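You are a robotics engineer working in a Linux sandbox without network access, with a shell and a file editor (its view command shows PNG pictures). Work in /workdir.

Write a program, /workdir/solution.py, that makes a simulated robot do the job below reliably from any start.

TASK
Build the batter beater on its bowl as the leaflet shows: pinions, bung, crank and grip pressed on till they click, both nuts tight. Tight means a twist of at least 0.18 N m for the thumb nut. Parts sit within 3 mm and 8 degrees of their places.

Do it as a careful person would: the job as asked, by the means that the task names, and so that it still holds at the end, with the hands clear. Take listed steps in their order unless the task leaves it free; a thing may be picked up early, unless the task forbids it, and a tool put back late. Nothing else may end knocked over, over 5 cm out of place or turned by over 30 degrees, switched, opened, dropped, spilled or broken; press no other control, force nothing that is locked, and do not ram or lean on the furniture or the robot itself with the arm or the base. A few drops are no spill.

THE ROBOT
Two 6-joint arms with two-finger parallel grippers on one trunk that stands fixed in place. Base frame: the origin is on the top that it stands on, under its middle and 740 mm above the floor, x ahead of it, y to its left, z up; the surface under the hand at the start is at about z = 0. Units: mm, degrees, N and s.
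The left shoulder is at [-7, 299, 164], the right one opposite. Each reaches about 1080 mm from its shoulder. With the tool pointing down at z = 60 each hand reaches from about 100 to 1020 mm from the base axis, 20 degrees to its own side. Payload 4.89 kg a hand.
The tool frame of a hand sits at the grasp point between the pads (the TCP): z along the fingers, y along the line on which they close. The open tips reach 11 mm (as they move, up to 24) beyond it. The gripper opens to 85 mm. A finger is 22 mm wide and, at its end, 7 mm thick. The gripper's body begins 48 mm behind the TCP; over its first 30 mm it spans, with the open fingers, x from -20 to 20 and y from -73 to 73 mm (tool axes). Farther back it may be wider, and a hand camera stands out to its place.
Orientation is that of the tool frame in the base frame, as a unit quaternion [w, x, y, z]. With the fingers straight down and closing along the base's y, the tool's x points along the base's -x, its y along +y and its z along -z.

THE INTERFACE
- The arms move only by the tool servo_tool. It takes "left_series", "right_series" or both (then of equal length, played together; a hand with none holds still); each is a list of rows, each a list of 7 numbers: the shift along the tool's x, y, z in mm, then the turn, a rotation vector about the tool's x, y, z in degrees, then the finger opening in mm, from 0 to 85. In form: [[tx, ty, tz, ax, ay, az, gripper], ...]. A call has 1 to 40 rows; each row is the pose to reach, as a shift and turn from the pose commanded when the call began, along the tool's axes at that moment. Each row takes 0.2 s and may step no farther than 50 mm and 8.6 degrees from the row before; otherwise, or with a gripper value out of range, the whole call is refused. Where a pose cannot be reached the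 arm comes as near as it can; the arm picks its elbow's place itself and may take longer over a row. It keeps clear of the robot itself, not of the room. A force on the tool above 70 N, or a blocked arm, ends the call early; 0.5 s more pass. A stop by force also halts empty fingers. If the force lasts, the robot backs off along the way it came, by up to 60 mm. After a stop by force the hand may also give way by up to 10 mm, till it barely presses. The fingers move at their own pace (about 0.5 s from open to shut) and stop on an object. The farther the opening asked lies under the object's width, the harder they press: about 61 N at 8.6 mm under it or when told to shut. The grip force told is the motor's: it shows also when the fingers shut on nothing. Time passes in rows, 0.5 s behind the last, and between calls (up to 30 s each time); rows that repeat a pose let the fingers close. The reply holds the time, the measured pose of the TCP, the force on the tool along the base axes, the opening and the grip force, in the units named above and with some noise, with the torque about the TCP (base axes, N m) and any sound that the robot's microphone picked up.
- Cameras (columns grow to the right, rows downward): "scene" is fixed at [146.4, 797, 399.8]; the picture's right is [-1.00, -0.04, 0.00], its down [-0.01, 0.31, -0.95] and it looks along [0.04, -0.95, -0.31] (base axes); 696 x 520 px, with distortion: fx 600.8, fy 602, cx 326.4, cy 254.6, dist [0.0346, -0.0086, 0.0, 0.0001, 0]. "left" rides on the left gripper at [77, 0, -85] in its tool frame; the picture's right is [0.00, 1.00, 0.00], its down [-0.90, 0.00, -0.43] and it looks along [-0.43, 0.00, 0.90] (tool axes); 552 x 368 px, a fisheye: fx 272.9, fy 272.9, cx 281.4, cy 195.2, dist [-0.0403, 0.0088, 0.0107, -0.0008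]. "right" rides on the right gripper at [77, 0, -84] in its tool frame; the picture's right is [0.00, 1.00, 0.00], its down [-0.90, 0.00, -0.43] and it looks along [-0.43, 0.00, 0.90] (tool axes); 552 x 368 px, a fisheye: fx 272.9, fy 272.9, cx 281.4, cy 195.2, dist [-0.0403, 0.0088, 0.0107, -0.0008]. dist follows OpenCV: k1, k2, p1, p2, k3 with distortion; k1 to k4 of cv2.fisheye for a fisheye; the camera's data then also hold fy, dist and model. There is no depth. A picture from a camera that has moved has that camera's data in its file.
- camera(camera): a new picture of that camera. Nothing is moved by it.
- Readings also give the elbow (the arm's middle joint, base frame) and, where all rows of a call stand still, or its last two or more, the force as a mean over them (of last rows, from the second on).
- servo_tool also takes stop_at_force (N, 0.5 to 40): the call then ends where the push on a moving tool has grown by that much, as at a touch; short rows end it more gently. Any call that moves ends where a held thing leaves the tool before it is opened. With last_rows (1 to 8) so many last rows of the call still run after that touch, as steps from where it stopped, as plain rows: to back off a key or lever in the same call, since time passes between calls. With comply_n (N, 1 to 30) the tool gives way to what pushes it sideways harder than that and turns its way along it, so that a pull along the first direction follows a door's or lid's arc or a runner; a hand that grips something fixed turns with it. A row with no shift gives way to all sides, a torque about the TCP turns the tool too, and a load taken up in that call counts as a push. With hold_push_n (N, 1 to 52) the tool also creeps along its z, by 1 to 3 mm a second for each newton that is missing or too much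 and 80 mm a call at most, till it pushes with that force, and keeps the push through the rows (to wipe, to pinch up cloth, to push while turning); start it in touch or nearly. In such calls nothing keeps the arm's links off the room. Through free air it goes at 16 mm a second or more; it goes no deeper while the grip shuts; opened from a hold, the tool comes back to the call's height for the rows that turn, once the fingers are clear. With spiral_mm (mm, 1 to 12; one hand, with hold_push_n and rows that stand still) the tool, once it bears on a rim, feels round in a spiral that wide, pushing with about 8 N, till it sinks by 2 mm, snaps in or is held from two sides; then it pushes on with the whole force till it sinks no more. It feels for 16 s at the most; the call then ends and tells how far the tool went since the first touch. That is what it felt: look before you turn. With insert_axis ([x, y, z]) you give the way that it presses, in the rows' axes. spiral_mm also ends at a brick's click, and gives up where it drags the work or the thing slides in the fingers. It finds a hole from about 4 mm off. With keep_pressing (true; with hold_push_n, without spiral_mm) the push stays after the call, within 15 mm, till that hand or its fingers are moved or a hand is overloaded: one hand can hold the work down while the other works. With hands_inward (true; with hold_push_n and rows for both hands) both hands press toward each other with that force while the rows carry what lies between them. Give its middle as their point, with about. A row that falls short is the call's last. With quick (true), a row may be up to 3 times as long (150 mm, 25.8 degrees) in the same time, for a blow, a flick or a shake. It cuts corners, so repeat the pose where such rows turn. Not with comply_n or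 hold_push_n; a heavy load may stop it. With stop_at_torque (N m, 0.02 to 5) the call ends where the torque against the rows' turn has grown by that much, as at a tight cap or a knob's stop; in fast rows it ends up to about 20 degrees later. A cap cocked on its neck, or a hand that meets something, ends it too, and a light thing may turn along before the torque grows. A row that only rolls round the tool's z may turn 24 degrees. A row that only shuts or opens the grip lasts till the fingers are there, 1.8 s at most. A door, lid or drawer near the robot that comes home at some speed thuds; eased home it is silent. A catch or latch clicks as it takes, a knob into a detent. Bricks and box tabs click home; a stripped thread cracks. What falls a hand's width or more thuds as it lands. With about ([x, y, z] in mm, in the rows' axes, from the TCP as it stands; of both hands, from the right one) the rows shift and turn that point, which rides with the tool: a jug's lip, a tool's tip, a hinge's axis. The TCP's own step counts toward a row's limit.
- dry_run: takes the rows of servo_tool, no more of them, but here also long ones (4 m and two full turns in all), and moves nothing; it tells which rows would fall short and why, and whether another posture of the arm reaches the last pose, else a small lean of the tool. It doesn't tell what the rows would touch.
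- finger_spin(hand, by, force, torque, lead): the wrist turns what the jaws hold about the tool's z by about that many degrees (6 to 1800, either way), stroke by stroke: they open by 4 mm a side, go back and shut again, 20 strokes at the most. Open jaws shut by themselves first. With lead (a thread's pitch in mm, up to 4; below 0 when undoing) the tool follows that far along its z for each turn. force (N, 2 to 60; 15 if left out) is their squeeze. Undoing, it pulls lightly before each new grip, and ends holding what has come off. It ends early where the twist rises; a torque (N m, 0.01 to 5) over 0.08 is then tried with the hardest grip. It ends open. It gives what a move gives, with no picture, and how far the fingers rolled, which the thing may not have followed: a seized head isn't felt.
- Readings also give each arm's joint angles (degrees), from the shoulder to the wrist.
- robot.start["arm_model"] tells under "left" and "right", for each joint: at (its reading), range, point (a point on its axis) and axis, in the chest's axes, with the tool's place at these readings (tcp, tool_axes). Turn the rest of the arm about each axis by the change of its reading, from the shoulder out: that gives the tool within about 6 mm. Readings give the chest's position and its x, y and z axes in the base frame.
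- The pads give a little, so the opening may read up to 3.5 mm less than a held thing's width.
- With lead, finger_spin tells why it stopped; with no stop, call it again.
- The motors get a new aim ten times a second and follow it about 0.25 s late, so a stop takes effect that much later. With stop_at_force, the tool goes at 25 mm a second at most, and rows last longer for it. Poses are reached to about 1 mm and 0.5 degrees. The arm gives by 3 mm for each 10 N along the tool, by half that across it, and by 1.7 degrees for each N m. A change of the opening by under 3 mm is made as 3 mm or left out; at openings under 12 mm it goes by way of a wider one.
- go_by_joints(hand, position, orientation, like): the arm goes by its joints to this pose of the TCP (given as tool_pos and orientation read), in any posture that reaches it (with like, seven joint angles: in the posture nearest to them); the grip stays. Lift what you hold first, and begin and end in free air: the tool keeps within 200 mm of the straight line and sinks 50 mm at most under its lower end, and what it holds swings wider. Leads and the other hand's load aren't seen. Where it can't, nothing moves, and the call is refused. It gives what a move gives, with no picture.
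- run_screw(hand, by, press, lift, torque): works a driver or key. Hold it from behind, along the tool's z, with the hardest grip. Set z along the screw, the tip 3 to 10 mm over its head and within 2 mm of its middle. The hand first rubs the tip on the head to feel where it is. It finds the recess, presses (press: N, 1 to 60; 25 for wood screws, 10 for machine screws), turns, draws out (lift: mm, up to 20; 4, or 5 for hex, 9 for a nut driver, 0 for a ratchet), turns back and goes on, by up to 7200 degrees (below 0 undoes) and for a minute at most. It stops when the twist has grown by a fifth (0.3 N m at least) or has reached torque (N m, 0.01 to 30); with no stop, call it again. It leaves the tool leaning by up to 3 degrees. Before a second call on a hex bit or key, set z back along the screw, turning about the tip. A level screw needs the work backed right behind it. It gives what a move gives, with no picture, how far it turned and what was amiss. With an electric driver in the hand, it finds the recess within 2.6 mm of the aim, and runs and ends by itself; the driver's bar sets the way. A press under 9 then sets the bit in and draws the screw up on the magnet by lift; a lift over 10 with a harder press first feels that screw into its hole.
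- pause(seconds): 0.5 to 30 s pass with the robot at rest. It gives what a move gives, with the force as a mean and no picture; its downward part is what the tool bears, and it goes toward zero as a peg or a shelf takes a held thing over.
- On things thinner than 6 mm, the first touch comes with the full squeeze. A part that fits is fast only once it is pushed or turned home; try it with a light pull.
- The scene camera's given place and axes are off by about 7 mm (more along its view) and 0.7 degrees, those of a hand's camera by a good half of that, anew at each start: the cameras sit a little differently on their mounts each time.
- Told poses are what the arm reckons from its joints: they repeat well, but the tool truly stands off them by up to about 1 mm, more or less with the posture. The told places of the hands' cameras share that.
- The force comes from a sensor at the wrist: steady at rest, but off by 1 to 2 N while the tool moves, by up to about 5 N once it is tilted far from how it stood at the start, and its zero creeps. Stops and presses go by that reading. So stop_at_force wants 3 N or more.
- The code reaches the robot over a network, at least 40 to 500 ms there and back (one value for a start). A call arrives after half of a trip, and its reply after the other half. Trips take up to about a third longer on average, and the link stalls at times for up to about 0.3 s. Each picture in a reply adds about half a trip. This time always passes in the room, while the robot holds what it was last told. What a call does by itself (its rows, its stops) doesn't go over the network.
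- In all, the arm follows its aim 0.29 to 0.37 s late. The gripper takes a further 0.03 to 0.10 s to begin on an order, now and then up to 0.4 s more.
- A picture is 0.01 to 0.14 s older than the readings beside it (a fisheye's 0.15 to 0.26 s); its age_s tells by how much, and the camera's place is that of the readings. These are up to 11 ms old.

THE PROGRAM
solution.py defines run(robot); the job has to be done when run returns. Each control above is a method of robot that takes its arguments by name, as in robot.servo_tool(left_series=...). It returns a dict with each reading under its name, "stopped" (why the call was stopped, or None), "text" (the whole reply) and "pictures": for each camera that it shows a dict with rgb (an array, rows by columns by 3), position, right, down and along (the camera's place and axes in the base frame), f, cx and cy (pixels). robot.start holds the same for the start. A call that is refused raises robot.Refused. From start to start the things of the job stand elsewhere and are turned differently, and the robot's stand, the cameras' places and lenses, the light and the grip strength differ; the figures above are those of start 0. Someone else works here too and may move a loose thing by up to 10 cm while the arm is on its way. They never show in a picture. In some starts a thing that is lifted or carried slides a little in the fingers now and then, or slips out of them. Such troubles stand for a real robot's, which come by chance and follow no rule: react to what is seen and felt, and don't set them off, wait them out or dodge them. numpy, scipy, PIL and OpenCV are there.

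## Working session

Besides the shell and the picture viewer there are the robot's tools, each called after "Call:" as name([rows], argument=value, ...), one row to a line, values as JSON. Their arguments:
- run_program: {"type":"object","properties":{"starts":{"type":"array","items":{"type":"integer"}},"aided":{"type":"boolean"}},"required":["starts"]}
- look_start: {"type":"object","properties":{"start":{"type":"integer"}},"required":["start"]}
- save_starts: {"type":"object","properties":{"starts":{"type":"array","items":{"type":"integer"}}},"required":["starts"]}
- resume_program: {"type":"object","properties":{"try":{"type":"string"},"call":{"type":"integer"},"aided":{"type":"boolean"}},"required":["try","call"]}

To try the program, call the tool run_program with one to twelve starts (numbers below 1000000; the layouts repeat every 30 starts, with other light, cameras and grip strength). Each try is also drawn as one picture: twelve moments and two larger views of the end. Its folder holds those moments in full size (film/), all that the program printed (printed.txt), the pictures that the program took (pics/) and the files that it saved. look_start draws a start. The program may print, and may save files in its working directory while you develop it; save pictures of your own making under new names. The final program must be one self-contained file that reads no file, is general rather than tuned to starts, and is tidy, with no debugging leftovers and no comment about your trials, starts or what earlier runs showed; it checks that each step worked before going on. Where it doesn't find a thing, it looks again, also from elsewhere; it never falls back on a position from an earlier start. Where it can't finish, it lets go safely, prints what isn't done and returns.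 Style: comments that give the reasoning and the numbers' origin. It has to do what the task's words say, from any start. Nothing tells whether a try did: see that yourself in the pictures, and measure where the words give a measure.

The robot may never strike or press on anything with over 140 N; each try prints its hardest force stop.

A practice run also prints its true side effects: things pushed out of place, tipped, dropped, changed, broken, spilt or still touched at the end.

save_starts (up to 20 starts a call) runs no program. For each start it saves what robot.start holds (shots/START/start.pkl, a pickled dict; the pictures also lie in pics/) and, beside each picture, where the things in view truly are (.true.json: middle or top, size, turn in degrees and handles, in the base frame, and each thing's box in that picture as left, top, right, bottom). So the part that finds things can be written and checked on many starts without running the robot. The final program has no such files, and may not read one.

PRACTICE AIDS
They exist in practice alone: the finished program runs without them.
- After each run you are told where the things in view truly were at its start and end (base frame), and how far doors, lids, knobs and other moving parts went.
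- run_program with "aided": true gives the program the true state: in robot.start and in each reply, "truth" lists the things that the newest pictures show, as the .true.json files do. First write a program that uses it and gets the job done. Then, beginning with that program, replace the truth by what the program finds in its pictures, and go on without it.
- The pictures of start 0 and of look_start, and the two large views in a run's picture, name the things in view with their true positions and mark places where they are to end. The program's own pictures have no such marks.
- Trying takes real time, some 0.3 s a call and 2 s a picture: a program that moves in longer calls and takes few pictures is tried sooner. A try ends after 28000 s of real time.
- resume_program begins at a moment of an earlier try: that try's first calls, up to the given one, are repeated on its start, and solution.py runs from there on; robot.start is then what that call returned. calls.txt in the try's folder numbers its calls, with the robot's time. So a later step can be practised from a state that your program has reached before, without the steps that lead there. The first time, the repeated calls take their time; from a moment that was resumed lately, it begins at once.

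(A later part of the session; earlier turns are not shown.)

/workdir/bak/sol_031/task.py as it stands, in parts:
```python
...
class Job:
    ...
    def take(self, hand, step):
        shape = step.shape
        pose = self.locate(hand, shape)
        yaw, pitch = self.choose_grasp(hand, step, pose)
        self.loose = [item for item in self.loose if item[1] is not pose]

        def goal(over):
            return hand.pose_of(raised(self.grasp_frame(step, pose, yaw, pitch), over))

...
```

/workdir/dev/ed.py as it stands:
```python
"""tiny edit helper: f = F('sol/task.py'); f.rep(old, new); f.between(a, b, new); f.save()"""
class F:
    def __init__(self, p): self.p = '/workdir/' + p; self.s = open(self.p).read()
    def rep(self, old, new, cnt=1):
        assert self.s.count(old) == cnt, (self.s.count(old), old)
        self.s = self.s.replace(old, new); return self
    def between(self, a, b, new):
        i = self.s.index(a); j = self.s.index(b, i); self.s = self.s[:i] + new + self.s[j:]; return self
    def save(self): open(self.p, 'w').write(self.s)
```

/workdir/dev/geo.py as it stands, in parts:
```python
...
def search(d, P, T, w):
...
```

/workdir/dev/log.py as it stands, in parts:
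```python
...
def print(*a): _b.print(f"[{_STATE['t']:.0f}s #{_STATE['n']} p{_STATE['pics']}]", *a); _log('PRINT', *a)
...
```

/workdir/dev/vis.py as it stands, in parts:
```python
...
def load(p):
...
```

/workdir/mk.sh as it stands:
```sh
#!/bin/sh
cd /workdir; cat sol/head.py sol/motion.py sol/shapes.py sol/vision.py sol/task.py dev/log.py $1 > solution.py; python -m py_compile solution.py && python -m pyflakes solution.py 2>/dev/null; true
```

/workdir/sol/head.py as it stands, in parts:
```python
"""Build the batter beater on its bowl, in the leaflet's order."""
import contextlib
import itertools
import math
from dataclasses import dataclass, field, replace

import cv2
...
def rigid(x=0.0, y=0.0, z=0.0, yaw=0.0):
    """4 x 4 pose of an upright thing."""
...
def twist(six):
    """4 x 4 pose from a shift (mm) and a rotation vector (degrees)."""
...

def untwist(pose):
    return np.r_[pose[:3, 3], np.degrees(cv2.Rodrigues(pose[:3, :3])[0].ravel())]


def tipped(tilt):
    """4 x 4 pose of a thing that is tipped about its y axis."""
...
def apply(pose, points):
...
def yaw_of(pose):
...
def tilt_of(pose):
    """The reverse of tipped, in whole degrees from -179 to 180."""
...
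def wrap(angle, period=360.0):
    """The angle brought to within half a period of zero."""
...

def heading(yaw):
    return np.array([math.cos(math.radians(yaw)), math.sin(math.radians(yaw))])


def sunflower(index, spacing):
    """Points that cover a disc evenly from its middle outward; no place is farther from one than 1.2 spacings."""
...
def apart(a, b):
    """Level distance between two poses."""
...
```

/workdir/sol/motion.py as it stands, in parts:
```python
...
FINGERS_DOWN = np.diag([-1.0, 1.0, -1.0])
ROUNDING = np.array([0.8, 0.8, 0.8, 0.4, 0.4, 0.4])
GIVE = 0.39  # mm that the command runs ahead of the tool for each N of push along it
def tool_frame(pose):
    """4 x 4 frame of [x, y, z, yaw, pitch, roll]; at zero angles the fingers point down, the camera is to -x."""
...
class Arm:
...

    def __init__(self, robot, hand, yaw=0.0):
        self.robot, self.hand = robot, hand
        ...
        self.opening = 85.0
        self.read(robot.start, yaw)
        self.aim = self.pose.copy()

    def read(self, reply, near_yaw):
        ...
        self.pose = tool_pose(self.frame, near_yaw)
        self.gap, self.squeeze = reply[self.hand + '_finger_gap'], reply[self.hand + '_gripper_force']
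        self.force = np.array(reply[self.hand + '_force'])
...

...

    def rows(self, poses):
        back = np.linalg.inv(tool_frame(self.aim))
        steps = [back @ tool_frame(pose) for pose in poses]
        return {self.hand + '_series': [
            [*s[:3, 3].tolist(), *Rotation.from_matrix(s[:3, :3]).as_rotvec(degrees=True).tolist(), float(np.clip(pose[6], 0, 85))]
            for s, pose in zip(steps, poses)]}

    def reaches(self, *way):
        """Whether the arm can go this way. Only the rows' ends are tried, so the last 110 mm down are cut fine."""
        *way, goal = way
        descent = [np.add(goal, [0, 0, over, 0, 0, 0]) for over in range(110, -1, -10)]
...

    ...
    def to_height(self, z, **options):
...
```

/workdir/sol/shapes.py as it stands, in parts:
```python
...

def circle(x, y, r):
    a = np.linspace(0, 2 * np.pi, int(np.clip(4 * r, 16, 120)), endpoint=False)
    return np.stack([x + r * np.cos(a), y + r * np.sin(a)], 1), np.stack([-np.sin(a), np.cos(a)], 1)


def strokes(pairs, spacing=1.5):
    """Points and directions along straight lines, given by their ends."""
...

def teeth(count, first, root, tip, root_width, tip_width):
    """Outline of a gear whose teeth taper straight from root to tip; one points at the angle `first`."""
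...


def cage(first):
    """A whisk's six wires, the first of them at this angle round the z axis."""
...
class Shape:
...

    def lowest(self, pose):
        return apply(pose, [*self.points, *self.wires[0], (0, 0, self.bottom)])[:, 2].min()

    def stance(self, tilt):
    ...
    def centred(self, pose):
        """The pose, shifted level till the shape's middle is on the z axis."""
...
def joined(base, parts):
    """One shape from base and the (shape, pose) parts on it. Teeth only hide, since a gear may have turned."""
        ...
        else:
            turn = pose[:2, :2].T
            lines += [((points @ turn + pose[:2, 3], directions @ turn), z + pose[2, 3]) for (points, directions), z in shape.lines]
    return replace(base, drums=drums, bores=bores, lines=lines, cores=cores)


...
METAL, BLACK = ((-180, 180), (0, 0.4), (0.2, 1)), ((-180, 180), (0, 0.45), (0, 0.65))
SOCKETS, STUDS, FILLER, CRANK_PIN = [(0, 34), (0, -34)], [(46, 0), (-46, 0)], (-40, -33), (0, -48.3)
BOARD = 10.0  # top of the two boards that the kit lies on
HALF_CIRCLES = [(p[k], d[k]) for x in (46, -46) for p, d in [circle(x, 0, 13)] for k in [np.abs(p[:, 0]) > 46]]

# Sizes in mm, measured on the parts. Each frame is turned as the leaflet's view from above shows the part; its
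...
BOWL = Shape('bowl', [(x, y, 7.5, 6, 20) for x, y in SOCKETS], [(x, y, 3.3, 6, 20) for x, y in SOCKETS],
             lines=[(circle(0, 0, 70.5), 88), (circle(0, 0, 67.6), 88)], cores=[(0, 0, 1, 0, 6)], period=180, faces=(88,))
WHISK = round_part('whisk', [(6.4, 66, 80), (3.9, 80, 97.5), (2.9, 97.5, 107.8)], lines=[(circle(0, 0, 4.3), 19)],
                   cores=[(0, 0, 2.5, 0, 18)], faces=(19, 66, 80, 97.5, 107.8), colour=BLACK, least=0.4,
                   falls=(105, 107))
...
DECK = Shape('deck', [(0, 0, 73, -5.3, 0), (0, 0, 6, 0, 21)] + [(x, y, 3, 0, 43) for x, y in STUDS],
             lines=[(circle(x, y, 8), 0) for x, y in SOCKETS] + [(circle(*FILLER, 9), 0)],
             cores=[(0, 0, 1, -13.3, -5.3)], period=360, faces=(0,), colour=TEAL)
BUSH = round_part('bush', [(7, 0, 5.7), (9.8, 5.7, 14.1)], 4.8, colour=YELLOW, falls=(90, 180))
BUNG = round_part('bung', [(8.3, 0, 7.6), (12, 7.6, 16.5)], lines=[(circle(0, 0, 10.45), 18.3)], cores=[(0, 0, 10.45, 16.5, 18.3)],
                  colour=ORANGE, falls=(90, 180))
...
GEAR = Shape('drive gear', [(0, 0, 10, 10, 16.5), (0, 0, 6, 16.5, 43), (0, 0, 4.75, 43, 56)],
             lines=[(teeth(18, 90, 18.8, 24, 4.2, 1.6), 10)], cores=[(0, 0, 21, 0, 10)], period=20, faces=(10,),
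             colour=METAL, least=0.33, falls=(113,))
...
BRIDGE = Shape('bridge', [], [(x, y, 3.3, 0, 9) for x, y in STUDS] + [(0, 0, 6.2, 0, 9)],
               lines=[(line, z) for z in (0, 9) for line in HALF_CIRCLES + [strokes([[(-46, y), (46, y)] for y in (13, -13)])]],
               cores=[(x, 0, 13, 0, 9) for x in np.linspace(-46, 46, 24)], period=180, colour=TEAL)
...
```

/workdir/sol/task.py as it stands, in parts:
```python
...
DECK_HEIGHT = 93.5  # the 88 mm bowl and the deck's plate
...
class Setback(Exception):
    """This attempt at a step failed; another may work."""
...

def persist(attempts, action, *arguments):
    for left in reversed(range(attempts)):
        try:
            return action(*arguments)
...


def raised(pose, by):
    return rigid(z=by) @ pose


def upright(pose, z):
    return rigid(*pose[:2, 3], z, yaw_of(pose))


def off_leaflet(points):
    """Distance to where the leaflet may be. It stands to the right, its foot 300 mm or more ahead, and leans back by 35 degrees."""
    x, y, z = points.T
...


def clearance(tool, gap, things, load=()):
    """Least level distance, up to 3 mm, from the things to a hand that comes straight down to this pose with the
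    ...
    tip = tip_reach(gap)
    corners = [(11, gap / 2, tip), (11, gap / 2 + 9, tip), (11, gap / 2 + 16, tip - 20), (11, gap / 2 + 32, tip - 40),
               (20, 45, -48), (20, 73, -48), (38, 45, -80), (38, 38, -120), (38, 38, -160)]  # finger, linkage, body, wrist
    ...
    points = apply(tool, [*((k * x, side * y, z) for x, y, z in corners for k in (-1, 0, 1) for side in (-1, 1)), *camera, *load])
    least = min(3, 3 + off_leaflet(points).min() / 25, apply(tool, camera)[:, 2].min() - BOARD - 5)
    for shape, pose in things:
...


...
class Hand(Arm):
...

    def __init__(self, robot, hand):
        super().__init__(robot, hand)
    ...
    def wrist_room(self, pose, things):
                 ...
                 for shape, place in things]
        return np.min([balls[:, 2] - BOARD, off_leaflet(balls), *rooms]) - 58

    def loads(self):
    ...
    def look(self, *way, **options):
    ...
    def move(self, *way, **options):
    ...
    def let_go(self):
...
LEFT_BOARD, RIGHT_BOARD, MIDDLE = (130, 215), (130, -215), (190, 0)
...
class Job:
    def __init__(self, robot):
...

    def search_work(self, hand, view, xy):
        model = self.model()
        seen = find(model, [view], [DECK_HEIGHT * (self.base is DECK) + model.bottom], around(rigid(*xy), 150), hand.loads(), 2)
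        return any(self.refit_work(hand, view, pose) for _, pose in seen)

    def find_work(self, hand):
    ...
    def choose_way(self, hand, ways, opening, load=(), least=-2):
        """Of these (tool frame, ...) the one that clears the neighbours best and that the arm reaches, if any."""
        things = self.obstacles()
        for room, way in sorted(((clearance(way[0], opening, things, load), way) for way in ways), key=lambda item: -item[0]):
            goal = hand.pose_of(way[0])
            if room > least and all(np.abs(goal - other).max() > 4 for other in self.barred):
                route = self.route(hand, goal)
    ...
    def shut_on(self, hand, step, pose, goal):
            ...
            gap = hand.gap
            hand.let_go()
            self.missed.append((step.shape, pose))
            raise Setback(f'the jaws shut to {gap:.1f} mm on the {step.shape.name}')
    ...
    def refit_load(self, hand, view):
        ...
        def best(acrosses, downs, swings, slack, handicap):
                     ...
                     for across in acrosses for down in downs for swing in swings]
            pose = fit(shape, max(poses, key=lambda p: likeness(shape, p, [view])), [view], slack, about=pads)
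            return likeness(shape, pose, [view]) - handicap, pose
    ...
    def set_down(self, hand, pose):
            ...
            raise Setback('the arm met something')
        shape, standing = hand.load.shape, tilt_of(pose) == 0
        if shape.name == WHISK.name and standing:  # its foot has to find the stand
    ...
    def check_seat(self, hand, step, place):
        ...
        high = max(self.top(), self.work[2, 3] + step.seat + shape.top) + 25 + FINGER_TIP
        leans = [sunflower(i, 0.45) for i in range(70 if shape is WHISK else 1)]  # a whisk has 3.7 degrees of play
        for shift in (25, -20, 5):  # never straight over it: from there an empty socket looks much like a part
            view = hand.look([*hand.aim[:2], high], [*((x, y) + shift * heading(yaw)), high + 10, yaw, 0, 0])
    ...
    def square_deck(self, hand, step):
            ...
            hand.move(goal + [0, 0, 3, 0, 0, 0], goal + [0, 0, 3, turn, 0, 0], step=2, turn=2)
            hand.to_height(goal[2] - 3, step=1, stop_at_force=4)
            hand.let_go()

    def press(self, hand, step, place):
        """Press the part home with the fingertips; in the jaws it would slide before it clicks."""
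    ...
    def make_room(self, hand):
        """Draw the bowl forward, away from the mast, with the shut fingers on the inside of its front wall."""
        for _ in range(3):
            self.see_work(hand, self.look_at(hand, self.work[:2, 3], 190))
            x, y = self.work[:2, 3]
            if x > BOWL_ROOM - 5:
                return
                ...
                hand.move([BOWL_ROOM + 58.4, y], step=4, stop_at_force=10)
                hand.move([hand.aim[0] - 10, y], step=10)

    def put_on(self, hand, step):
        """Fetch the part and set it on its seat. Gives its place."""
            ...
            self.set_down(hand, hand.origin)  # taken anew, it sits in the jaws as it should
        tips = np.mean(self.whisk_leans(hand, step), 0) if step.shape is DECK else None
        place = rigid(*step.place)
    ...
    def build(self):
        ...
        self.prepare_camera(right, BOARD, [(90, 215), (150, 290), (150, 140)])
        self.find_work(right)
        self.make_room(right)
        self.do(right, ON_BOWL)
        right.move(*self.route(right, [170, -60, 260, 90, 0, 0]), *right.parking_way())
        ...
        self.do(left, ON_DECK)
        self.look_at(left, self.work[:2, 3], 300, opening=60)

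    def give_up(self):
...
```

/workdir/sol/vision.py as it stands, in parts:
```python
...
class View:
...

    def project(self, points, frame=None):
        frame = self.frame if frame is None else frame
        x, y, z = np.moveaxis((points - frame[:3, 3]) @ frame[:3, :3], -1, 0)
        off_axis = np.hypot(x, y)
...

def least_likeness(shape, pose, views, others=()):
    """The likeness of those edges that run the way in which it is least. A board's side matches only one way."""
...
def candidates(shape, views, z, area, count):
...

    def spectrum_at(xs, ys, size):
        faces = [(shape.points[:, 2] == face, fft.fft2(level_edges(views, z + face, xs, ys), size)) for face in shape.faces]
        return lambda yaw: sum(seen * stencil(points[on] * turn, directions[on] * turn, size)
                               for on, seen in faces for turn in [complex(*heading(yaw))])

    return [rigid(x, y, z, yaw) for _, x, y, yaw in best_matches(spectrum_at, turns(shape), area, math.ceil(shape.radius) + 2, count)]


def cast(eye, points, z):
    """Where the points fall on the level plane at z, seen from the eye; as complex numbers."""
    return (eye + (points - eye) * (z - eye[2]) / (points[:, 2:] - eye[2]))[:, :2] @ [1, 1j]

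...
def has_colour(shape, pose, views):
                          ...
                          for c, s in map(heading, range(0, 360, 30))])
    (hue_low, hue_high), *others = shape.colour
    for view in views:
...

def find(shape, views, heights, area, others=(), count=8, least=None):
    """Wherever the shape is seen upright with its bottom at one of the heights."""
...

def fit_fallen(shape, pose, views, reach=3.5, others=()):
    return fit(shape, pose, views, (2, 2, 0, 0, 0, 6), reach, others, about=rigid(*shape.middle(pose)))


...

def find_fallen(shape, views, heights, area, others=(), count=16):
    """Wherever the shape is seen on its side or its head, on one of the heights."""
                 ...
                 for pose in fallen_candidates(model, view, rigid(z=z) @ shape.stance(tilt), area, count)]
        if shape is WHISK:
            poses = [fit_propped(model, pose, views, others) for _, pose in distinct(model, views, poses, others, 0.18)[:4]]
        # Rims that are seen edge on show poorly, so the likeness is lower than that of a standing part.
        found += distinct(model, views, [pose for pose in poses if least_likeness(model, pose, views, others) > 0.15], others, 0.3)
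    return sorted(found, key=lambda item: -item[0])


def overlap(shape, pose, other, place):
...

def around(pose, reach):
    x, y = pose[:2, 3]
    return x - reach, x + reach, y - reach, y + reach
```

```bash
cd /workdir && for f in head motion shapes vision task; do awk -v f=$f 'length>120{print f":"NR": "$0}' sol/$f.py; done
```

```text
motion:59:             count = max(1, math.ceil(np.linalg.norm(b[:3] - a[:3]) / step), math.ceil(np.linalg.norm(b[3:6] - a[3:6]) / turn))
motion:68:             [*s[:3, 3].tolist(), *Rotation.from_matrix(s[:3, :3]).as_rotvec(degrees=True).tolist(), float(np.clip(pose[6], 0, 85))]
shapes:90:                     points.append(np.c_[np.tile([x + r * math.cos(a), y + r * math.sin(a)], (len(heights), 1)), heights])
shapes:129:             lines += [((points @ turn + pose[:2, 3], directions @ turn), z + pose[2, 3]) for (points, directions), z in shape.lines]
shapes:144:              lines=[(circle(0, 0, 70.5), 88), (circle(0, 0, 67.6), 88)], cores=[(0, 0, 1, 0, 6)], period=180, faces=(88,))
shapes:149: WHISK.lying = {tilt: replace(WHISK, drums=WHISK.drums + [(0, 0, 2.9, 0, 16.5)], wires=cage(first)) for tilt, first in ((105, 30), (107, 0))}
shapes:156: BUNG = round_part('bung', [(8.3, 0, 7.6), (12, 7.6, 16.5)], lines=[(circle(0, 0, 10.45), 18.3)], cores=[(0, 0, 10.45, 16.5, 18.3)],
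shapes:168:                lines=[(line, z) for z in (0, 9) for line in HALF_CIRCLES + [strokes([[(-46, y), (46, y)] for y in (13, -13)])]],
vision:38:         return np.stack([self.picture['cx'] + self.picture['f'] * x * scale, self.picture['cy'] + self.picture['fy'] * y * scale], -1)
vision:57:             shown &= ~((at[..., 0] < 11.6) & (behind_tip > 0) & (((outward > -1) & (outward < thick)) | (at[..., 2] < -40)))
vision:91:         a, b, c, d = np.moveaxis(self.sample(pixels[:, None] + 0.5 * np.stack([normals, -normals, aside, -aside], 1)), 1, 0)
vision:208:         faces = [(shape.points[:, 2] == face, fft.fft2(level_edges(views, z + face, xs, ys), size)) for face in shape.faces]
vision:212:     return [rigid(x, y, z, yaw) for _, x, y, yaw in best_matches(spectrum_at, turns(shape), area, math.ceil(shape.radius) + 2, count)]
vision:252:             if (hue - hue_low) % 360 <= hue_high - hue_low and all(low <= v <= high for v, (low, high) in zip(rest, others)):
vision:258:     """(likeness, pose) of those poses that are like enough and of the right colour, the best first and each place once."""
vision:261:     return [(score, pose) for i, (score, pose) in enumerate(found) if all(overlap(shape, pose, shape, p) < 0 for _, p in found[:i])]
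vision:270:                 pose = max((pose @ rigid(yaw=yaw) for yaw in turns(shape)), key=lambda p: likeness(shape, p, views, others))
vision:282:     poses = [fit(shape, tip @ tipped(more) @ rigid(z=-shape.top), views, (2, 2, 3, 0, 2, 5), 3.5, others, tip @ tipped(-tilt_of(pose)))
vision:295:             poses = [fit_propped(model, pose, views, others) for _, pose in distinct(model, views, poses, others, 0.18)[:4]]
vision:297:         found += distinct(model, views, [pose for pose in poses if least_likeness(model, pose, views, others) > 0.15], others, 0.3)
vision:303:     own, others = (apply(p, np.c_[s.solids[:, :2], s.solids[:, 3:].mean(1)])[:, :2] for s, p in ((shape, pose), (other, place)))
task:69:     """Distance to where the leaflet may be. It stands to the right, its foot 300 mm or more ahead, and leans back by 35 degrees."""
task:79:                (20, 45, -48), (20, 73, -48), (38, 45, -80), (38, 38, -120), (38, 38, -160)]  # finger, linkage, body, wrist
task:81:     points = apply(tool, [*((k * x, side * y, z) for x, y, z in corners for k in (-1, 0, 1) for side in (-1, 1)), *camera, *load])
task:140:         across = np.r_[heading(math.degrees(math.atan2(y, x) + self.side * math.asin(134 / max(math.hypot(x, y), 134))) + 90), 0]
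task:144:         rooms = [np.maximum(np.linalg.norm(balls[:, :2] - place[:2, 3], axis=1) - shape.radius, balls[:, 2] - place[2, 3] - shape.top)
task:177:         return [[x, y * self.side, z, self.yaw, 0, 0] for x, y, z in ((170, 110, 480), (100, 120, 620), (-20, 170, 680), (-130, 240, 680))]
task:251:         seen = [item for item in search(shape, views, (BOARD, 0), around(middle, reach), work) if apart(item[1], self.work) > 50]
task:282:             way = self.choose_way(hand, [(tool_frame([x, y, z + over, hand.yaw * turn, 0, 0]),) for over in (85, 130, 175)], 85, least=2)
task:298:         for xy in [None, self.fell.get(shape, board), board + (40, 0), MIDDLE, board * (1.8, 0.6), board * (1.6, 1.4), board * (1, -1)]:
task:321:         pose = max((pose @ rigid(yaw=yaw) for yaw in np.arange(-15, 16, 1.5)), key=lambda p: likeness(model, p, [view], others))
task:332:         seen = find(model, [view], [DECK_HEIGHT * (self.base is DECK) + model.bottom], around(rigid(*xy), 150), hand.loads(), 2)
task:376:         pose = max((pose @ rigid(yaw=yaw) for yaw in np.arange(-span, span, 1.5)), key=lambda p: likeness(shape, p, [view], others))
task:382:         """The tool frame that has the fingertips round the part, at the allowed yaw that is nearest to the given one."""
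task:393:         for room, way in sorted(((clearance(way[0], opening, things, load), way) for way in ways), key=lambda item: -item[0]):
task:419:         shape, angles = step.shape, [(hand.yaw * turn, pitch) for pitch in (0, 5, -5, 10, -10) for turn in (1, 1.5, 2, 0.65, 2.35)]
task:421:             way = self.choose_way(hand, [(self.grasp_frame(step, pose, *both), *both) for both in angles], opening, least=least)
task:431:         seen = find(shape, views, [pose[2, 3] + shape.bottom], around(pose, 5), count=3, least=0.6 * shape.least)  # the hand shades it
task:462:             spots, stance = self.stands if shape is WHISK and not release else BARE, shape.centred(shape.stance(release))
task:480:         shape, pose = max(((shape, fit_fallen(shape, pose, views, 5)) for shape in shapes), key=lambda item: likeness(*item, views))
task:547:             place = entry = rigid(*self.whisk_lean(hand, view, step.place)) @ place @ rigid(yaw=-1.8 * wrap(yaw_of(gear), GEAR.period))
task:562:             view = hand.look(self.tool_for(hand, entry, over - 5), self.tool_for(hand, entry, step.entry + 5), step=5, stop_at_force=5)
task:581:         """Hold the part over its place. What the arm's rounding leaves is made up by leaning the tool a degree or so."""
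task:613:         if not self.lower(hand, place, height, step.seat, min(5.5 if step.click else 3, 0.6 * (step.entry - step.seat))):
task:628:             hand.held = np.linalg.inv(view.tool) @ fit(shape, view.tool @ hand.held, [view], (0.5, 0.5, 0.5, 1, 1, 1), 3.5, about=pads)
task:648:             pose = max((self.work @ seat @ twist([0, 0, 0, *angles, 0]) for angles in leans), key=lambda p: likeness(shape, p, [view], others))
task:660:             turn = np.median([0] + [math.degrees(-x / y) for (x, _), (_, y) in zip(self.whisk_leans(hand, step), SOCKETS)])
```

```bash
cd /workdir && cp -r sol bak/sol_058 && cd dev && python - <<'E'
from ed import F
f=F('sol/head.py')
f.rep('"""Build the batter beater on its bowl, in the leaflet\'s order."""','''"""Build the batter beater on its bowl, in the leaflet's order.

Every part is found by laying a model of its edges over the hand cameras' pictures. It is taken from above, seen again
in the jaws, and lowered onto its place by feel. A step counts as done once the part is seen on its seat and, where
that applies, its click is heard or its twist is measured. Units are mm, degrees and N; poses are 4 x 4 matrices.
"""''')
f.rep('''def untwist(pose):
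''','''def untwist(pose):
    """The reverse of twist."""
''')
f.rep('''def heading(yaw):
''','''def heading(yaw):
    """Level unit vector."""
''')
f.s+='''

def raised(pose, by):
    return rigid(z=by) @ pose


def upright(pose, z):
    """The pose without its lean, at this height."""
    return rigid(*pose[:2, 3], z, yaw_of(pose))
'''
f.save()

f=F('sol/motion.py')
f.rep('''ROUNDING = np.array([0.8, 0.8, 0.8, 0.4, 0.4, 0.4])''','''ROUNDING = np.array([0.8, 0.8, 0.8, 0.4, 0.4, 0.4])  # poses are reached to about 1 mm and 0.5 degrees''')
f.rep('''    def __init__(self, robot, hand, yaw=0.0):''','''    def __init__(self, robot, hand):''').rep("self.read(robot.start, yaw)","self.read(robot.start, 0.0)")
f.rep('''        self.gap, self.squeeze = reply[self.hand + '_finger_gap'], reply[self.hand + '_gripper_force']''','''        self.gap = reply[self.hand + '_finger_gap']''')
f.rep('''            count = max(1, math.ceil(np.linalg.norm(b[:3] - a[:3]) / step), math.ceil(np.linalg.norm(b[3:6] - a[3:6]) / turn))
''','''            length, angle = np.linalg.norm(b[:3] - a[:3]), np.linalg.norm(b[3:6] - a[3:6])
            count = max(1, math.ceil(length / step), math.ceil(angle / turn))
''')
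f.between('''    def rows(self, poses):''','''    def reaches''','''    def rows(self, poses):
        """The argument of servo_tool or dry_run for these poses."""
        back, series = np.linalg.inv(tool_frame(self.aim)), []
        for pose in poses:
            step = back @ tool_frame(pose)
            turn = Rotation.from_matrix(step[:3, :3]).as_rotvec(degrees=True)
            series.append(np.r_[step[:3, 3], turn, np.clip(pose[6], 0, 85)].tolist())
        return {self.hand + '_series': series}

''')
f.save()

f=F('sol/shapes.py')
f.rep('''def circle(x, y, r):
''','''def circle(x, y, r):
    """Points and directions round a circle, about 1.5 mm apart."""
''')
f.rep('''                    points.append(np.c_[np.tile([x + r * math.cos(a), y + r * math.sin(a)], (len(heights), 1)), heights])
                    directions.append(np.tile([0, 0, 1.0], (len(heights), 1)))
''','''                    points.append([(x + r * math.cos(a), y + r * math.sin(a), z) for z in heights])
                    directions.append([(0, 0, 1)] * len(heights))
''')
f.rep('''            turn = pose[:2, :2].T
            lines += [((points @ turn + pose[:2, 3], directions @ turn), z + pose[2, 3]) for (points, directions), z in shape.lines]
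''','''            turn = pose[:2, :2].T
            lines += [((points @ turn + pose[:2, 3], directions @ turn), z + pose[2, 3])
                      for (points, directions), z in shape.lines]
''')
f.rep('''    def lowest(self, pose):
''','''    def lowest(self, pose):
        """The height of its lowest point in this pose."""
''')
f.rep('''cores=[(0, 0, 1, 0, 6)], period=180, faces=(88,))''','''cores=[(0, 0, 1, 0, 6)],
             period=180, faces=(88,))''')
f.rep('''wires=cage(first)) for tilt, first in''','''wires=cage(first))
               for tilt, first in''')
f.rep('''lines=[(circle(0, 0, 10.45), 18.3)], cores=[(0, 0, 10.45, 16.5, 18.3)],
                  colour''','''lines=[(circle(0, 0, 10.45), 18.3)],
                  cores=[(0, 0, 10.45, 16.5, 18.3)], colour''')
f.rep('''HALF_CIRCLES = [(p[k], d[k]) for x in (46, -46) for p, d in [circle(x, 0, 13)] for k in [np.abs(p[:, 0]) > 46]]
''','')
f.rep('''               lines=[(line, z) for z in (0, 9) for line in HALF_CIRCLES + [strokes([[(-46, y), (46, y)] for y in (13, -13)])]],
''','''               lines=[(line, z) for z in (0, 9) for line in oblong(46, 13)],
''')
f.rep('''def teeth(count''','''def oblong(half_length, r):
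    """The lines round a bar along x with half-round ends."""
    ends = [circle(x, 0, r) for x in (half_length, -half_length)]
    ends = [tuple(part[np.abs(points[:, 0]) > half_length] for part in (points, along)) for points, along in ends]
    return ends + [strokes([[(-half_length, y), (half_length, y)] for y in (r, -r)])]


def teeth(count''')
f.rep('''SOCKETS, STUDS, FILLER, CRANK_PIN = [(0, 34), (0, -34)], [(46, 0), (-46, 0)], (-40, -33), (0, -48.3)
''','''
SOCKETS = [(0, 34), (0, -34)]  # the whisks' axes, in the bowl and the deck
STUDS = [(46, 0), (-46, 0)]  # the deck's threaded studs
FILLER = (-40, -33)  # the deck's hole for the bung
CRANK_PIN = (0, -48.3)  # the crank's pin for the grip
''')
f.save()

f=F('sol/vision.py')
f.rep('''    def project(self, points, frame=None):
''','''    def project(self, points, frame=None):
        """Pixels of points in the base frame, by the model of cv2.fisheye."""
''')
f.rep('''        return np.stack([self.picture['cx'] + self.picture['f'] * x * scale, self.picture['cy'] + self.picture['fy'] * y * scale], -1)
''','''        return np.stack([self.picture['cx'] + self.picture['f'] * x * scale,
                         self.picture['cy'] + self.picture['fy'] * y * scale], -1)
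''')
f.rep('''            shown &= ~((at[..., 0] < 11.6) & (behind_tip > 0) & (((outward > -1) & (outward < thick)) | (at[..., 2] < -40)))
''','''            finger, body = (outward > -1) & (outward < thick), at[..., 2] < -40
            shown &= ~((at[..., 0] < 11.6) & (behind_tip > 0) & (finger | body))
''')
f.rep('''        a, b, c, d = np.moveaxis(self.sample(pixels[:, None] + 0.5 * np.stack([normals, -normals, aside, -aside], 1)), 1, 0)
''','''        cross = pixels[:, None] + 0.5 * np.stack([normals, -normals, aside, -aside], 1)
        a, b, c, d = np.moveaxis(self.sample(cross), 1, 0)
''')
f.rep('''def least_likeness(''','''def likeliest(shape, poses, views, others=()):
    return max(poses, key=lambda pose: likeness(shape, pose, views, others))


def least_likeness(''')
f.between('''    def spectrum_at(xs, ys, size):
        faces = ''','''def cast(''','''    def spectrum_at(xs, ys, size):
        faces = [(shape.points[:, 2] == face, fft.fft2(level_edges(views, z + face, xs, ys), size))
                 for face in shape.faces]
        return lambda yaw: sum(seen * stencil(*complex(*heading(yaw)) * np.array([points[on], directions[on]]), size)
                               for on, seen in faces)

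    peaks = best_matches(spectrum_at, turns(shape), area, math.ceil(shape.radius) + 2, count)
    return [rigid(x, y, z, yaw) for _, x, y, yaw in peaks]


''')
f.between('''    (hue_low, hue_high), *others = shape.colour''','''def find(''','''    (hue_low, hue_high), *ranges = shape.colour
    for view in views:
        colours = view.sample(view.project(points)[None])[0][view.shows(points)]
        if len(colours):
            hue, *rest = cv2.cvtColor(np.clip(np.median(colours, 0)[None, None] / 255, 0, 1), cv2.COLOR_RGB2HSV)[0, 0]
            if (hue - hue_low) % 360 <= hue_high - hue_low and all(a <= v <= b for v, (a, b) in zip(rest, ranges)):
                return True
    return False


def distinct(shape, views, poses, others, least):
    """(likeness, pose) of the poses that are like enough and of the right colour; the best first, each place once."""
    found = sorted(((likeness(shape, pose, views, others), pose) for pose in poses), key=lambda item: -item[0])
    found = [(score, pose) for score, pose in found if score > least and has_colour(shape, pose, views)]
    return [(score, pose) for i, (score, pose) in enumerate(found)
            if all(overlap(shape, pose, shape, better) < 0 for _, better in found[:i])]


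''')
f.rep('''                pose = max((pose @ rigid(yaw=yaw) for yaw in turns(shape)), key=lambda p: likeness(shape, p, views, others))
''','''                pose = likeliest(shape, (pose @ rigid(yaw=yaw) for yaw in turns(shape)), views, others)
''')
f.rep('''def fit_fallen(shape, pose, views, reach=3.5, others=()):
''','''def fit_fallen(shape, pose, views, reach=3.5, others=()):
    """Fit a part that keeps its stance on the ground."""
''')
f.between('''    poses = [fit(shape, tip @ tipped(more)''','''def find_fallen''','''    starts = [tip @ tipped(more) @ rigid(z=-shape.top) for more in (-8, -4, 0, 4, 8)]
    poses = [fit(shape, p, views, (2, 2, 3, 0, 2, 5), 3.5, others, tip @ tipped(-tilt_of(pose))) for p in starts]
    return likeliest(shape, poses, views, others)


''')
f.between('''        if shape is WHISK:
            poses = [fit_propped''','''    return sorted(found''','''        if shape is WHISK:
            roughly = distinct(model, views, poses, others, 0.18)[:4]
            poses = [fit_propped(model, pose, views, others) for _, pose in roughly]
        poses = [pose for pose in poses if least_likeness(model, pose, views, others) > 0.15]
        # Rims that are seen edge on show poorly, so the likeness is lower than that of a standing part.
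        found += distinct(model, views, poses, others, 0.3)
''')
f.rep('''    own, others = (apply(p, np.c_[s.solids[:, :2], s.solids[:, 3:].mean(1)])[:, :2] for s, p in ((shape, pose), (other, place)))
''','''    own, others = (apply(p, np.c_[s.solids[:, :2], s.solids[:, 3:].mean(1)])[:, :2]
                   for s, p in ((shape, pose), (other, place)))
''')
f.rep('''def around(pose, reach):
''','''def around(pose, reach):
    """The square area that reaches so far to each side of the pose."""
''')
f.save()

f=F('sol/task.py')
f.between('def raised(pose, by):','def off_leaflet','')
f.rep('''def persist(attempts, action, *arguments):
''','''def persist(attempts, action, *arguments):
    """Do the action, and do it again after a setback."""
''')
f.rep('''    """Distance to where the leaflet may be. It stands to the right, its foot 300 mm or more ahead, and leans back by 35 degrees."""
''','''    """Distance to where the leaflet may be. It stands to the right with its foot 300 mm or more ahead, leans back
    by 35 degrees and is up to 265 mm high."""
''')
f.between('''    corners = [(11, gap / 2, tip)''','''    least = min(3, 3''','''    finger = [(11, gap / 2, tip), (11, gap / 2 + 9, tip), (11, gap / 2 + 16, tip - 20), (11, gap / 2 + 32, tip - 40)]
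    body = [(20, 45, -48), (20, 73, -48), (38, 45, -80), (38, 38, -120), (38, 38, -160)]
    camera = [(x, y, -65) for x in (50, 75, 100) for y in (-20, 0, 20)]
    mirrored = [(across * x, side * y, z) for x, y, z in finger + body for across in (-1, 0, 1) for side in (-1, 1)]
    points = apply(tool, [*mirrored, *camera, *load])
''')
f.between('''        across = np.r_[heading(math.degrees''','''        return np.min([balls''','''        shoulder_turn = math.atan2(y, x) + self.side * math.asin(134 / max(math.hypot(x, y), 134))
        across = np.r_[heading(math.degrees(shoulder_turn) + 90), 0]
        link = np.cross(tool[:3, 2], across)
        joint = centre - 100 * link / np.linalg.norm(link)
        balls = np.array([centre, joint, joint + 127 * self.side * across])
        rooms = [np.maximum(np.linalg.norm(balls[:, :2] - place[:2, 3], axis=1) - shape.radius,
                            balls[:, 2] - place[2, 3] - shape.top) for shape, place in things]
''')
f.rep('''        return [[x, y * self.side, z, self.yaw, 0, 0] for x, y, z in ((170, 110, 480), (100, 120, 620), (-20, 170, 680), (-130, 240, 680))]
''','''        return [[x, y * self.side, z, self.yaw, 0, 0]
                for x, y, z in ((170, 110, 480), (100, 120, 620), (-20, 170, 680), (-130, 240, 680))]
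''')
f.rep('''        seen = [item for item in search(shape, views, (BOARD, 0), around(middle, reach), work) if apart(item[1], self.work) > 50]
''','''        seen = search(shape, views, (BOARD, 0), around(middle, reach), work)
        seen = [(score, pose) for score, pose in seen if apart(pose, self.work) > 50]
''')
f.rep('''            way = self.choose_way(hand, [(tool_frame([x, y, z + over, hand.yaw * turn, 0, 0]),) for over in (85, 130, 175)], 85, least=2)
''','''            ways = [(tool_frame([x, y, z + over, hand.yaw * turn, 0, 0]),) for over in (85, 130, 175)]
            way = self.choose_way(hand, ways, 85, least=2)
''')
f.rep('''        for xy in [None, self.fell.get(shape, board), board + (40, 0), MIDDLE, board * (1.8, 0.6), board * (1.6, 1.4), board * (1, -1)]:
''','''        farther = [board + (40, 0), MIDDLE, board * (1.8, 0.6), board * (1.6, 1.4), board * (1, -1)]
        for xy in [None, self.fell.get(shape, board), *farther]:
''')
f.rep('''        pose = max((pose @ rigid(yaw=yaw) for yaw in np.arange(-15, 16, 1.5)), key=lambda p: likeness(model, p, [view], others))
''','''        pose = likeliest(model, (pose @ rigid(yaw=yaw) for yaw in np.arange(-15, 16, 1.5)), [view], others)
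''')
f.rep('''    def search_work(self, hand, view, xy):
        model = self.model()
        seen = find(model, [view], [DECK_HEIGHT * (self.base is DECK) + model.bottom], around(rigid(*xy), 150), hand.loads(), 2)
''','''    def search_work(self, hand, view, xy):
        """Take the pose of the work from this picture, if it shows it anywhere round xy."""
        bottom = DECK_HEIGHT * (self.base is DECK) + self.base.bottom
        seen = find(self.model(), [view], [bottom], around(rigid(*xy), 150), hand.loads(), 2)
''')
f.rep('''        pose = max((pose @ rigid(yaw=yaw) for yaw in np.arange(-span, span, 1.5)), key=lambda p: likeness(shape, p, [view], others))
''','''        pose = likeliest(shape, (pose @ rigid(yaw=yaw) for yaw in np.arange(-span, span, 1.5)), [view], others)
''')
f.rep('''at the allowed yaw that is nearest to the given one."""''','''at the allowed yaw nearest to the given one."""''')
f.rep('''        things = self.obstacles()
        for room, way in sorted(((clearance(way[0], opening, things, load), way) for way in ways), key=lambda item: -item[0]):
''','''        things = self.obstacles()
        rooms = [clearance(way[0], opening, things, load) for way in ways]
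        for room, way in sorted(zip(rooms, ways), key=lambda item: -item[0]):
''')
f.rep('''        shape, angles = step.shape, [(hand.yaw * turn, pitch) for pitch in (0, 5, -5, 10, -10) for turn in (1, 1.5, 2, 0.65, 2.35)]
        for opening, least in ((step.width + 16, 1), (step.width + 8, -2)):
            way = self.choose_way(hand, [(self.grasp_frame(step, pose, *both), *both) for both in angles], opening, least=least)
''','''        shape = step.shape
        angles = [(hand.yaw * turn, pitch) for pitch in (0, 5, -5, 10, -10) for turn in (1, 1.5, 2, 0.65, 2.35)]
        ways = [(self.grasp_frame(step, pose, *both), *both) for both in angles]
        for opening, least in ((step.width + 16, 1), (step.width + 8, -2)):  # less wide where a neighbour is close
            way = self.choose_way(hand, ways, opening, least=least)
''')
f.rep('''        seen = find(shape, views, [pose[2, 3] + shape.bottom], around(pose, 5), count=3, least=0.6 * shape.least)  # the hand shades it
''','''        # The hand shades the part now, so less likeness has to do.
        seen = find(shape, views, [pose[2, 3] + shape.bottom], around(pose, 5), count=3, least=0.6 * shape.least)
''')
f.rep('''            spots, stance = self.stands if shape is WHISK and not release else BARE, shape.centred(shape.stance(release))
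''','''            spots = self.stands if shape is WHISK and not release else BARE
            stance = shape.centred(shape.stance(release))
''')
f.rep('''        shape, pose = max(((shape, fit_fallen(shape, pose, views, 5)) for shape in shapes), key=lambda item: likeness(*item, views))
''','''        fits = [(shape, fit_fallen(shape, pose, views, 5)) for shape in shapes]
        shape, pose = max(fits, key=lambda item: likeness(*item, views))
''')
f.rep('''            place = entry = rigid(*self.whisk_lean(hand, view, step.place)) @ place @ rigid(yaw=-1.8 * wrap(yaw_of(gear), GEAR.period))
''','''            meshing = rigid(yaw=-1.8 * wrap(yaw_of(gear), GEAR.period))
            place = entry = rigid(*self.whisk_lean(hand, view, step.place)) @ place @ meshing
''')
f.rep('''            view = hand.look(self.tool_for(hand, entry, over - 5), self.tool_for(hand, entry, step.entry + 5), step=5, stop_at_force=5)
''','''            way = [self.tool_for(hand, entry, z) for z in (over - 5, step.entry + 5)]
            view = hand.look(*way, step=5, stop_at_force=5)
''')
f.rep('''What the arm's rounding leaves is made up by leaning the tool a degree or so."""''','''What the arm's rounding leaves is made up by a degree or so of lean."""''')
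f.rep('''        if not self.lower(hand, place, height, step.seat, min(5.5 if step.click else 3, 0.6 * (step.entry - step.seat))):
''','''        margin = min(5.5 if step.click else 3, 0.6 * (step.entry - step.seat))
        if not self.lower(hand, place, height, step.seat, margin):
''')
f.between('''        shape, standing = hand.load.shape, tilt_of(pose) == 0''','''        hand.let_go()
        hand.to_height(hand.aim[2] + 45''','''        shape, patience = hand.load.shape, 1
        if shape.name == WHISK.name and not tilt_of(pose):
            # Its foot, 70 mm under the jaws, has to find the stand's hole; 70 tries feel round 3.5 mm wide.
            view, patience = hand.look(), 70
            self.refit_load(hand, view)
            pads = view.tool @ rigid(z=FINGER_TIP - 4)
            seen = fit(shape, view.tool @ hand.held, [view], (0.5, 0.5, 0.5, 1, 1, 1), 3.5, about=pads)
            hand.held = np.linalg.inv(view.tool) @ seen
        self.lower(hand, place, bottom + 20, bottom, 3, patience)
''')
f.rep('''        leans = [sunflower(i, 0.45) for i in range(70 if shape is WHISK else 1)]  # a whisk has 3.7 degrees of play
''','''        # A whisk has 3.7 degrees of play in its socket.
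        leans = [twist([0, 0, 0, *sunflower(i, 0.45), 0]) for i in range(70 if shape is WHISK else 1)]
''')
f.rep('''            pose = max((self.work @ seat @ twist([0, 0, 0, *angles, 0]) for angles in leans), key=lambda p: likeness(shape, p, [view], others))
''','''            pose = likeliest(shape, (self.work @ seat @ each for each in leans), [view], others)
''')
f.rep('''            turn = np.median([0] + [math.degrees(-x / y) for (x, _), (_, y) in zip(self.whisk_leans(hand, step), SOCKETS)])
''','''            leans = self.whisk_leans(hand, step)
            turn = np.median([0] + [math.degrees(-lean[0] / socket[1]) for lean, socket in zip(leans, SOCKETS)])
''')
f.rep('''            hand.to_height(goal[2] - 3, step=1, stop_at_force=4)
            hand.let_go()
''','''            hand.to_height(goal[2] - 3, step=1, stop_at_force=4)
            hand.let_go()
        raise Setback('the deck did not stay square to the bowl')
''')
f.rep('''            pose = fit(shape, max(poses, key=lambda p: likeness(shape, p, [view])), [view], slack, about=pads)''','''            pose = fit(shape, likeliest(shape, poses, [view]), [view], slack, about=pads)''')
f.save()
E
cd .. && ./mk.sh && for f in head motion shapes vision task; do awk -v f=$f 'length>120{print f":"NR": "$0}' sol/$f.py; done; ./p.sh <<'E'
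print(DECK.bottom, BOWL.bottom, joined(DECK,[(BUSH,rigid(0,34,-5.5)),(BUNG,rigid(0,34,-7))]).bottom, len(BRIDGE.points))
E
```

```text
-13.3 0.0 -13.3 456
```

```bash
cd /workdir/dev && python - <<'E'
from ed import F
f=F('sol/task.py')
f.rep('''        for _ in range(3):
            self.see_work(hand, self.look_at(hand, self.work[:2, 3], 190))
            x, y = self.work[:2, 3]
''','''        for _ in range(3):
            x, y = self.work[:2, 3]
''')
f.rep('''                hand.move([hand.aim[0] - 10, y], step=10)
''','''                hand.move([hand.aim[0] - 10, y], step=10)
            self.see_work(hand, self.look_at(hand, (x, y), 190))
''')
f.rep('''        tips = np.mean(self.whisk_leans''','''        if self.base is BOWL:
            self.make_room(hand)
        tips = np.mean(self.whisk_leans''')
f.rep('''        self.find_work(right)
        self.make_room(right)
''','''        self.find_work(right)
        self.see_work(right, self.look_at(right, self.work[:2, 3], 190))
''')
f.rep('''        self.look_at(left, self.work[:2, 3], 300, opening=60)
''','''        self.see_work(left, self.look_at(left, self.work[:2, 3], self.top() + 70, opening=60))
        left.to_height(self.top() + 130)
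''')
f.save()
E
cd .. && ./mk.sh
```

```text
(no output)
```

Call:
run_program(starts=[66], aided=true)

```text
start 66: the program ran to its end; ended at 1231 s after 615 calls; force stops 0; side effects: none; picture: runs/059_start66/film.png
truly, at the start (base frame, mm): whisking bowl middle [173.0, -4.0, 44.0], turned -91.0 degrees; wire whisk head middle [192.0, 245.0, 64.0], turned -90.0 degrees; wire whisk head middle [192.0, 155.0, 64.0], turned -90.0 degrees; gear deck middle [52.0, 200.0, 39.0], turned -90.0 degrees; beater bush middle [5.0, -164.0, 17.0], turned -90.0 degrees; bridge post middle [121.0, -164.0, 24.0], turned -90.0 degrees; beater bush middle [5.0, -230.0, 17.0], turned -90.0 degrees; bridge post middle [121.0, -230.0, 24.0], turned -90.0 degrees; gear washer middle [121.0, -296.0, 15.0], turned -90.0 degrees; drive gear middle [188.0, -168.0, 38.0], turned -90.0 degrees; gear bridge middle [262.0, 200.0, 15.0], turned 0.0 degrees; small pinion middle [63.0, -164.0, 15.0], turned -90.0 degrees; thumb nut middle [5.0, -296.0, 17.0], turned -90.0 degrees; small pinion middle [63.0, -230.0, 15.0], turned -90.0 degrees; thumb nut middle [63.0, -296.0, 17.0], turned -90.0 degrees; beater crank middle [258.0, -204.0, 22.0], turned -90.0 degrees
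truly, at the end (base frame, mm): whisking bowl middle [177.0, -7.0, 44.0], turned -90.0 degrees; wire whisk head middle [176.0, 28.0, 59.0], turned -89.0 degrees; gear deck middle [177.0, -6.0, 109.0], turned -87.0 degrees; beater bush middle [175.0, 28.0, 95.0], turned 4.0 degrees; bridge post middle [131.0, -8.0, 106.0], turned -178.0 degrees; bridge post middle [223.0, -4.0, 106.0], turned -178.0 degrees; drive gear middle [177.0, -7.0, 130.0], turned -88.0 degrees; gear bridge middle [177.0, -6.0, 124.0], turned -88.0 degrees; small pinion middle [175.0, 28.0, 107.0], turned -91.0 degrees; thumb nut middle [223.0, -4.0, 136.0], turned -107.0 degrees; small pinion middle [178.0, -40.0, 107.0], turned -90.0 degrees; thumb nut middle [131.0, -8.0, 136.0], turned -109.0 degrees; beater crank middle [178.0, -32.0, 157.0], turned -87.0 degrees; crank grip middle [179.0, -56.0, 171.0], turned -87.0 degrees; filler bung middle [139.0, -41.0, 96.0], turned -87.0 degrees; parts board middle [130.0, -230.0, 5.0], turned -90.0 degrees
[394s #209 p53] Trying again: the bung did not go on.
[598s #321 p78] Trying again: the pinion slipped out.
[663s #355 p88] Trying again: the post was not between the fingers.
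[1212s #603 p133] Trying again: the grip did not click.
[1220s #608 p134] Trying again: the grip did not click.
[1231s #615 p135] Stopped: the grip did not click. Not done: grip
```

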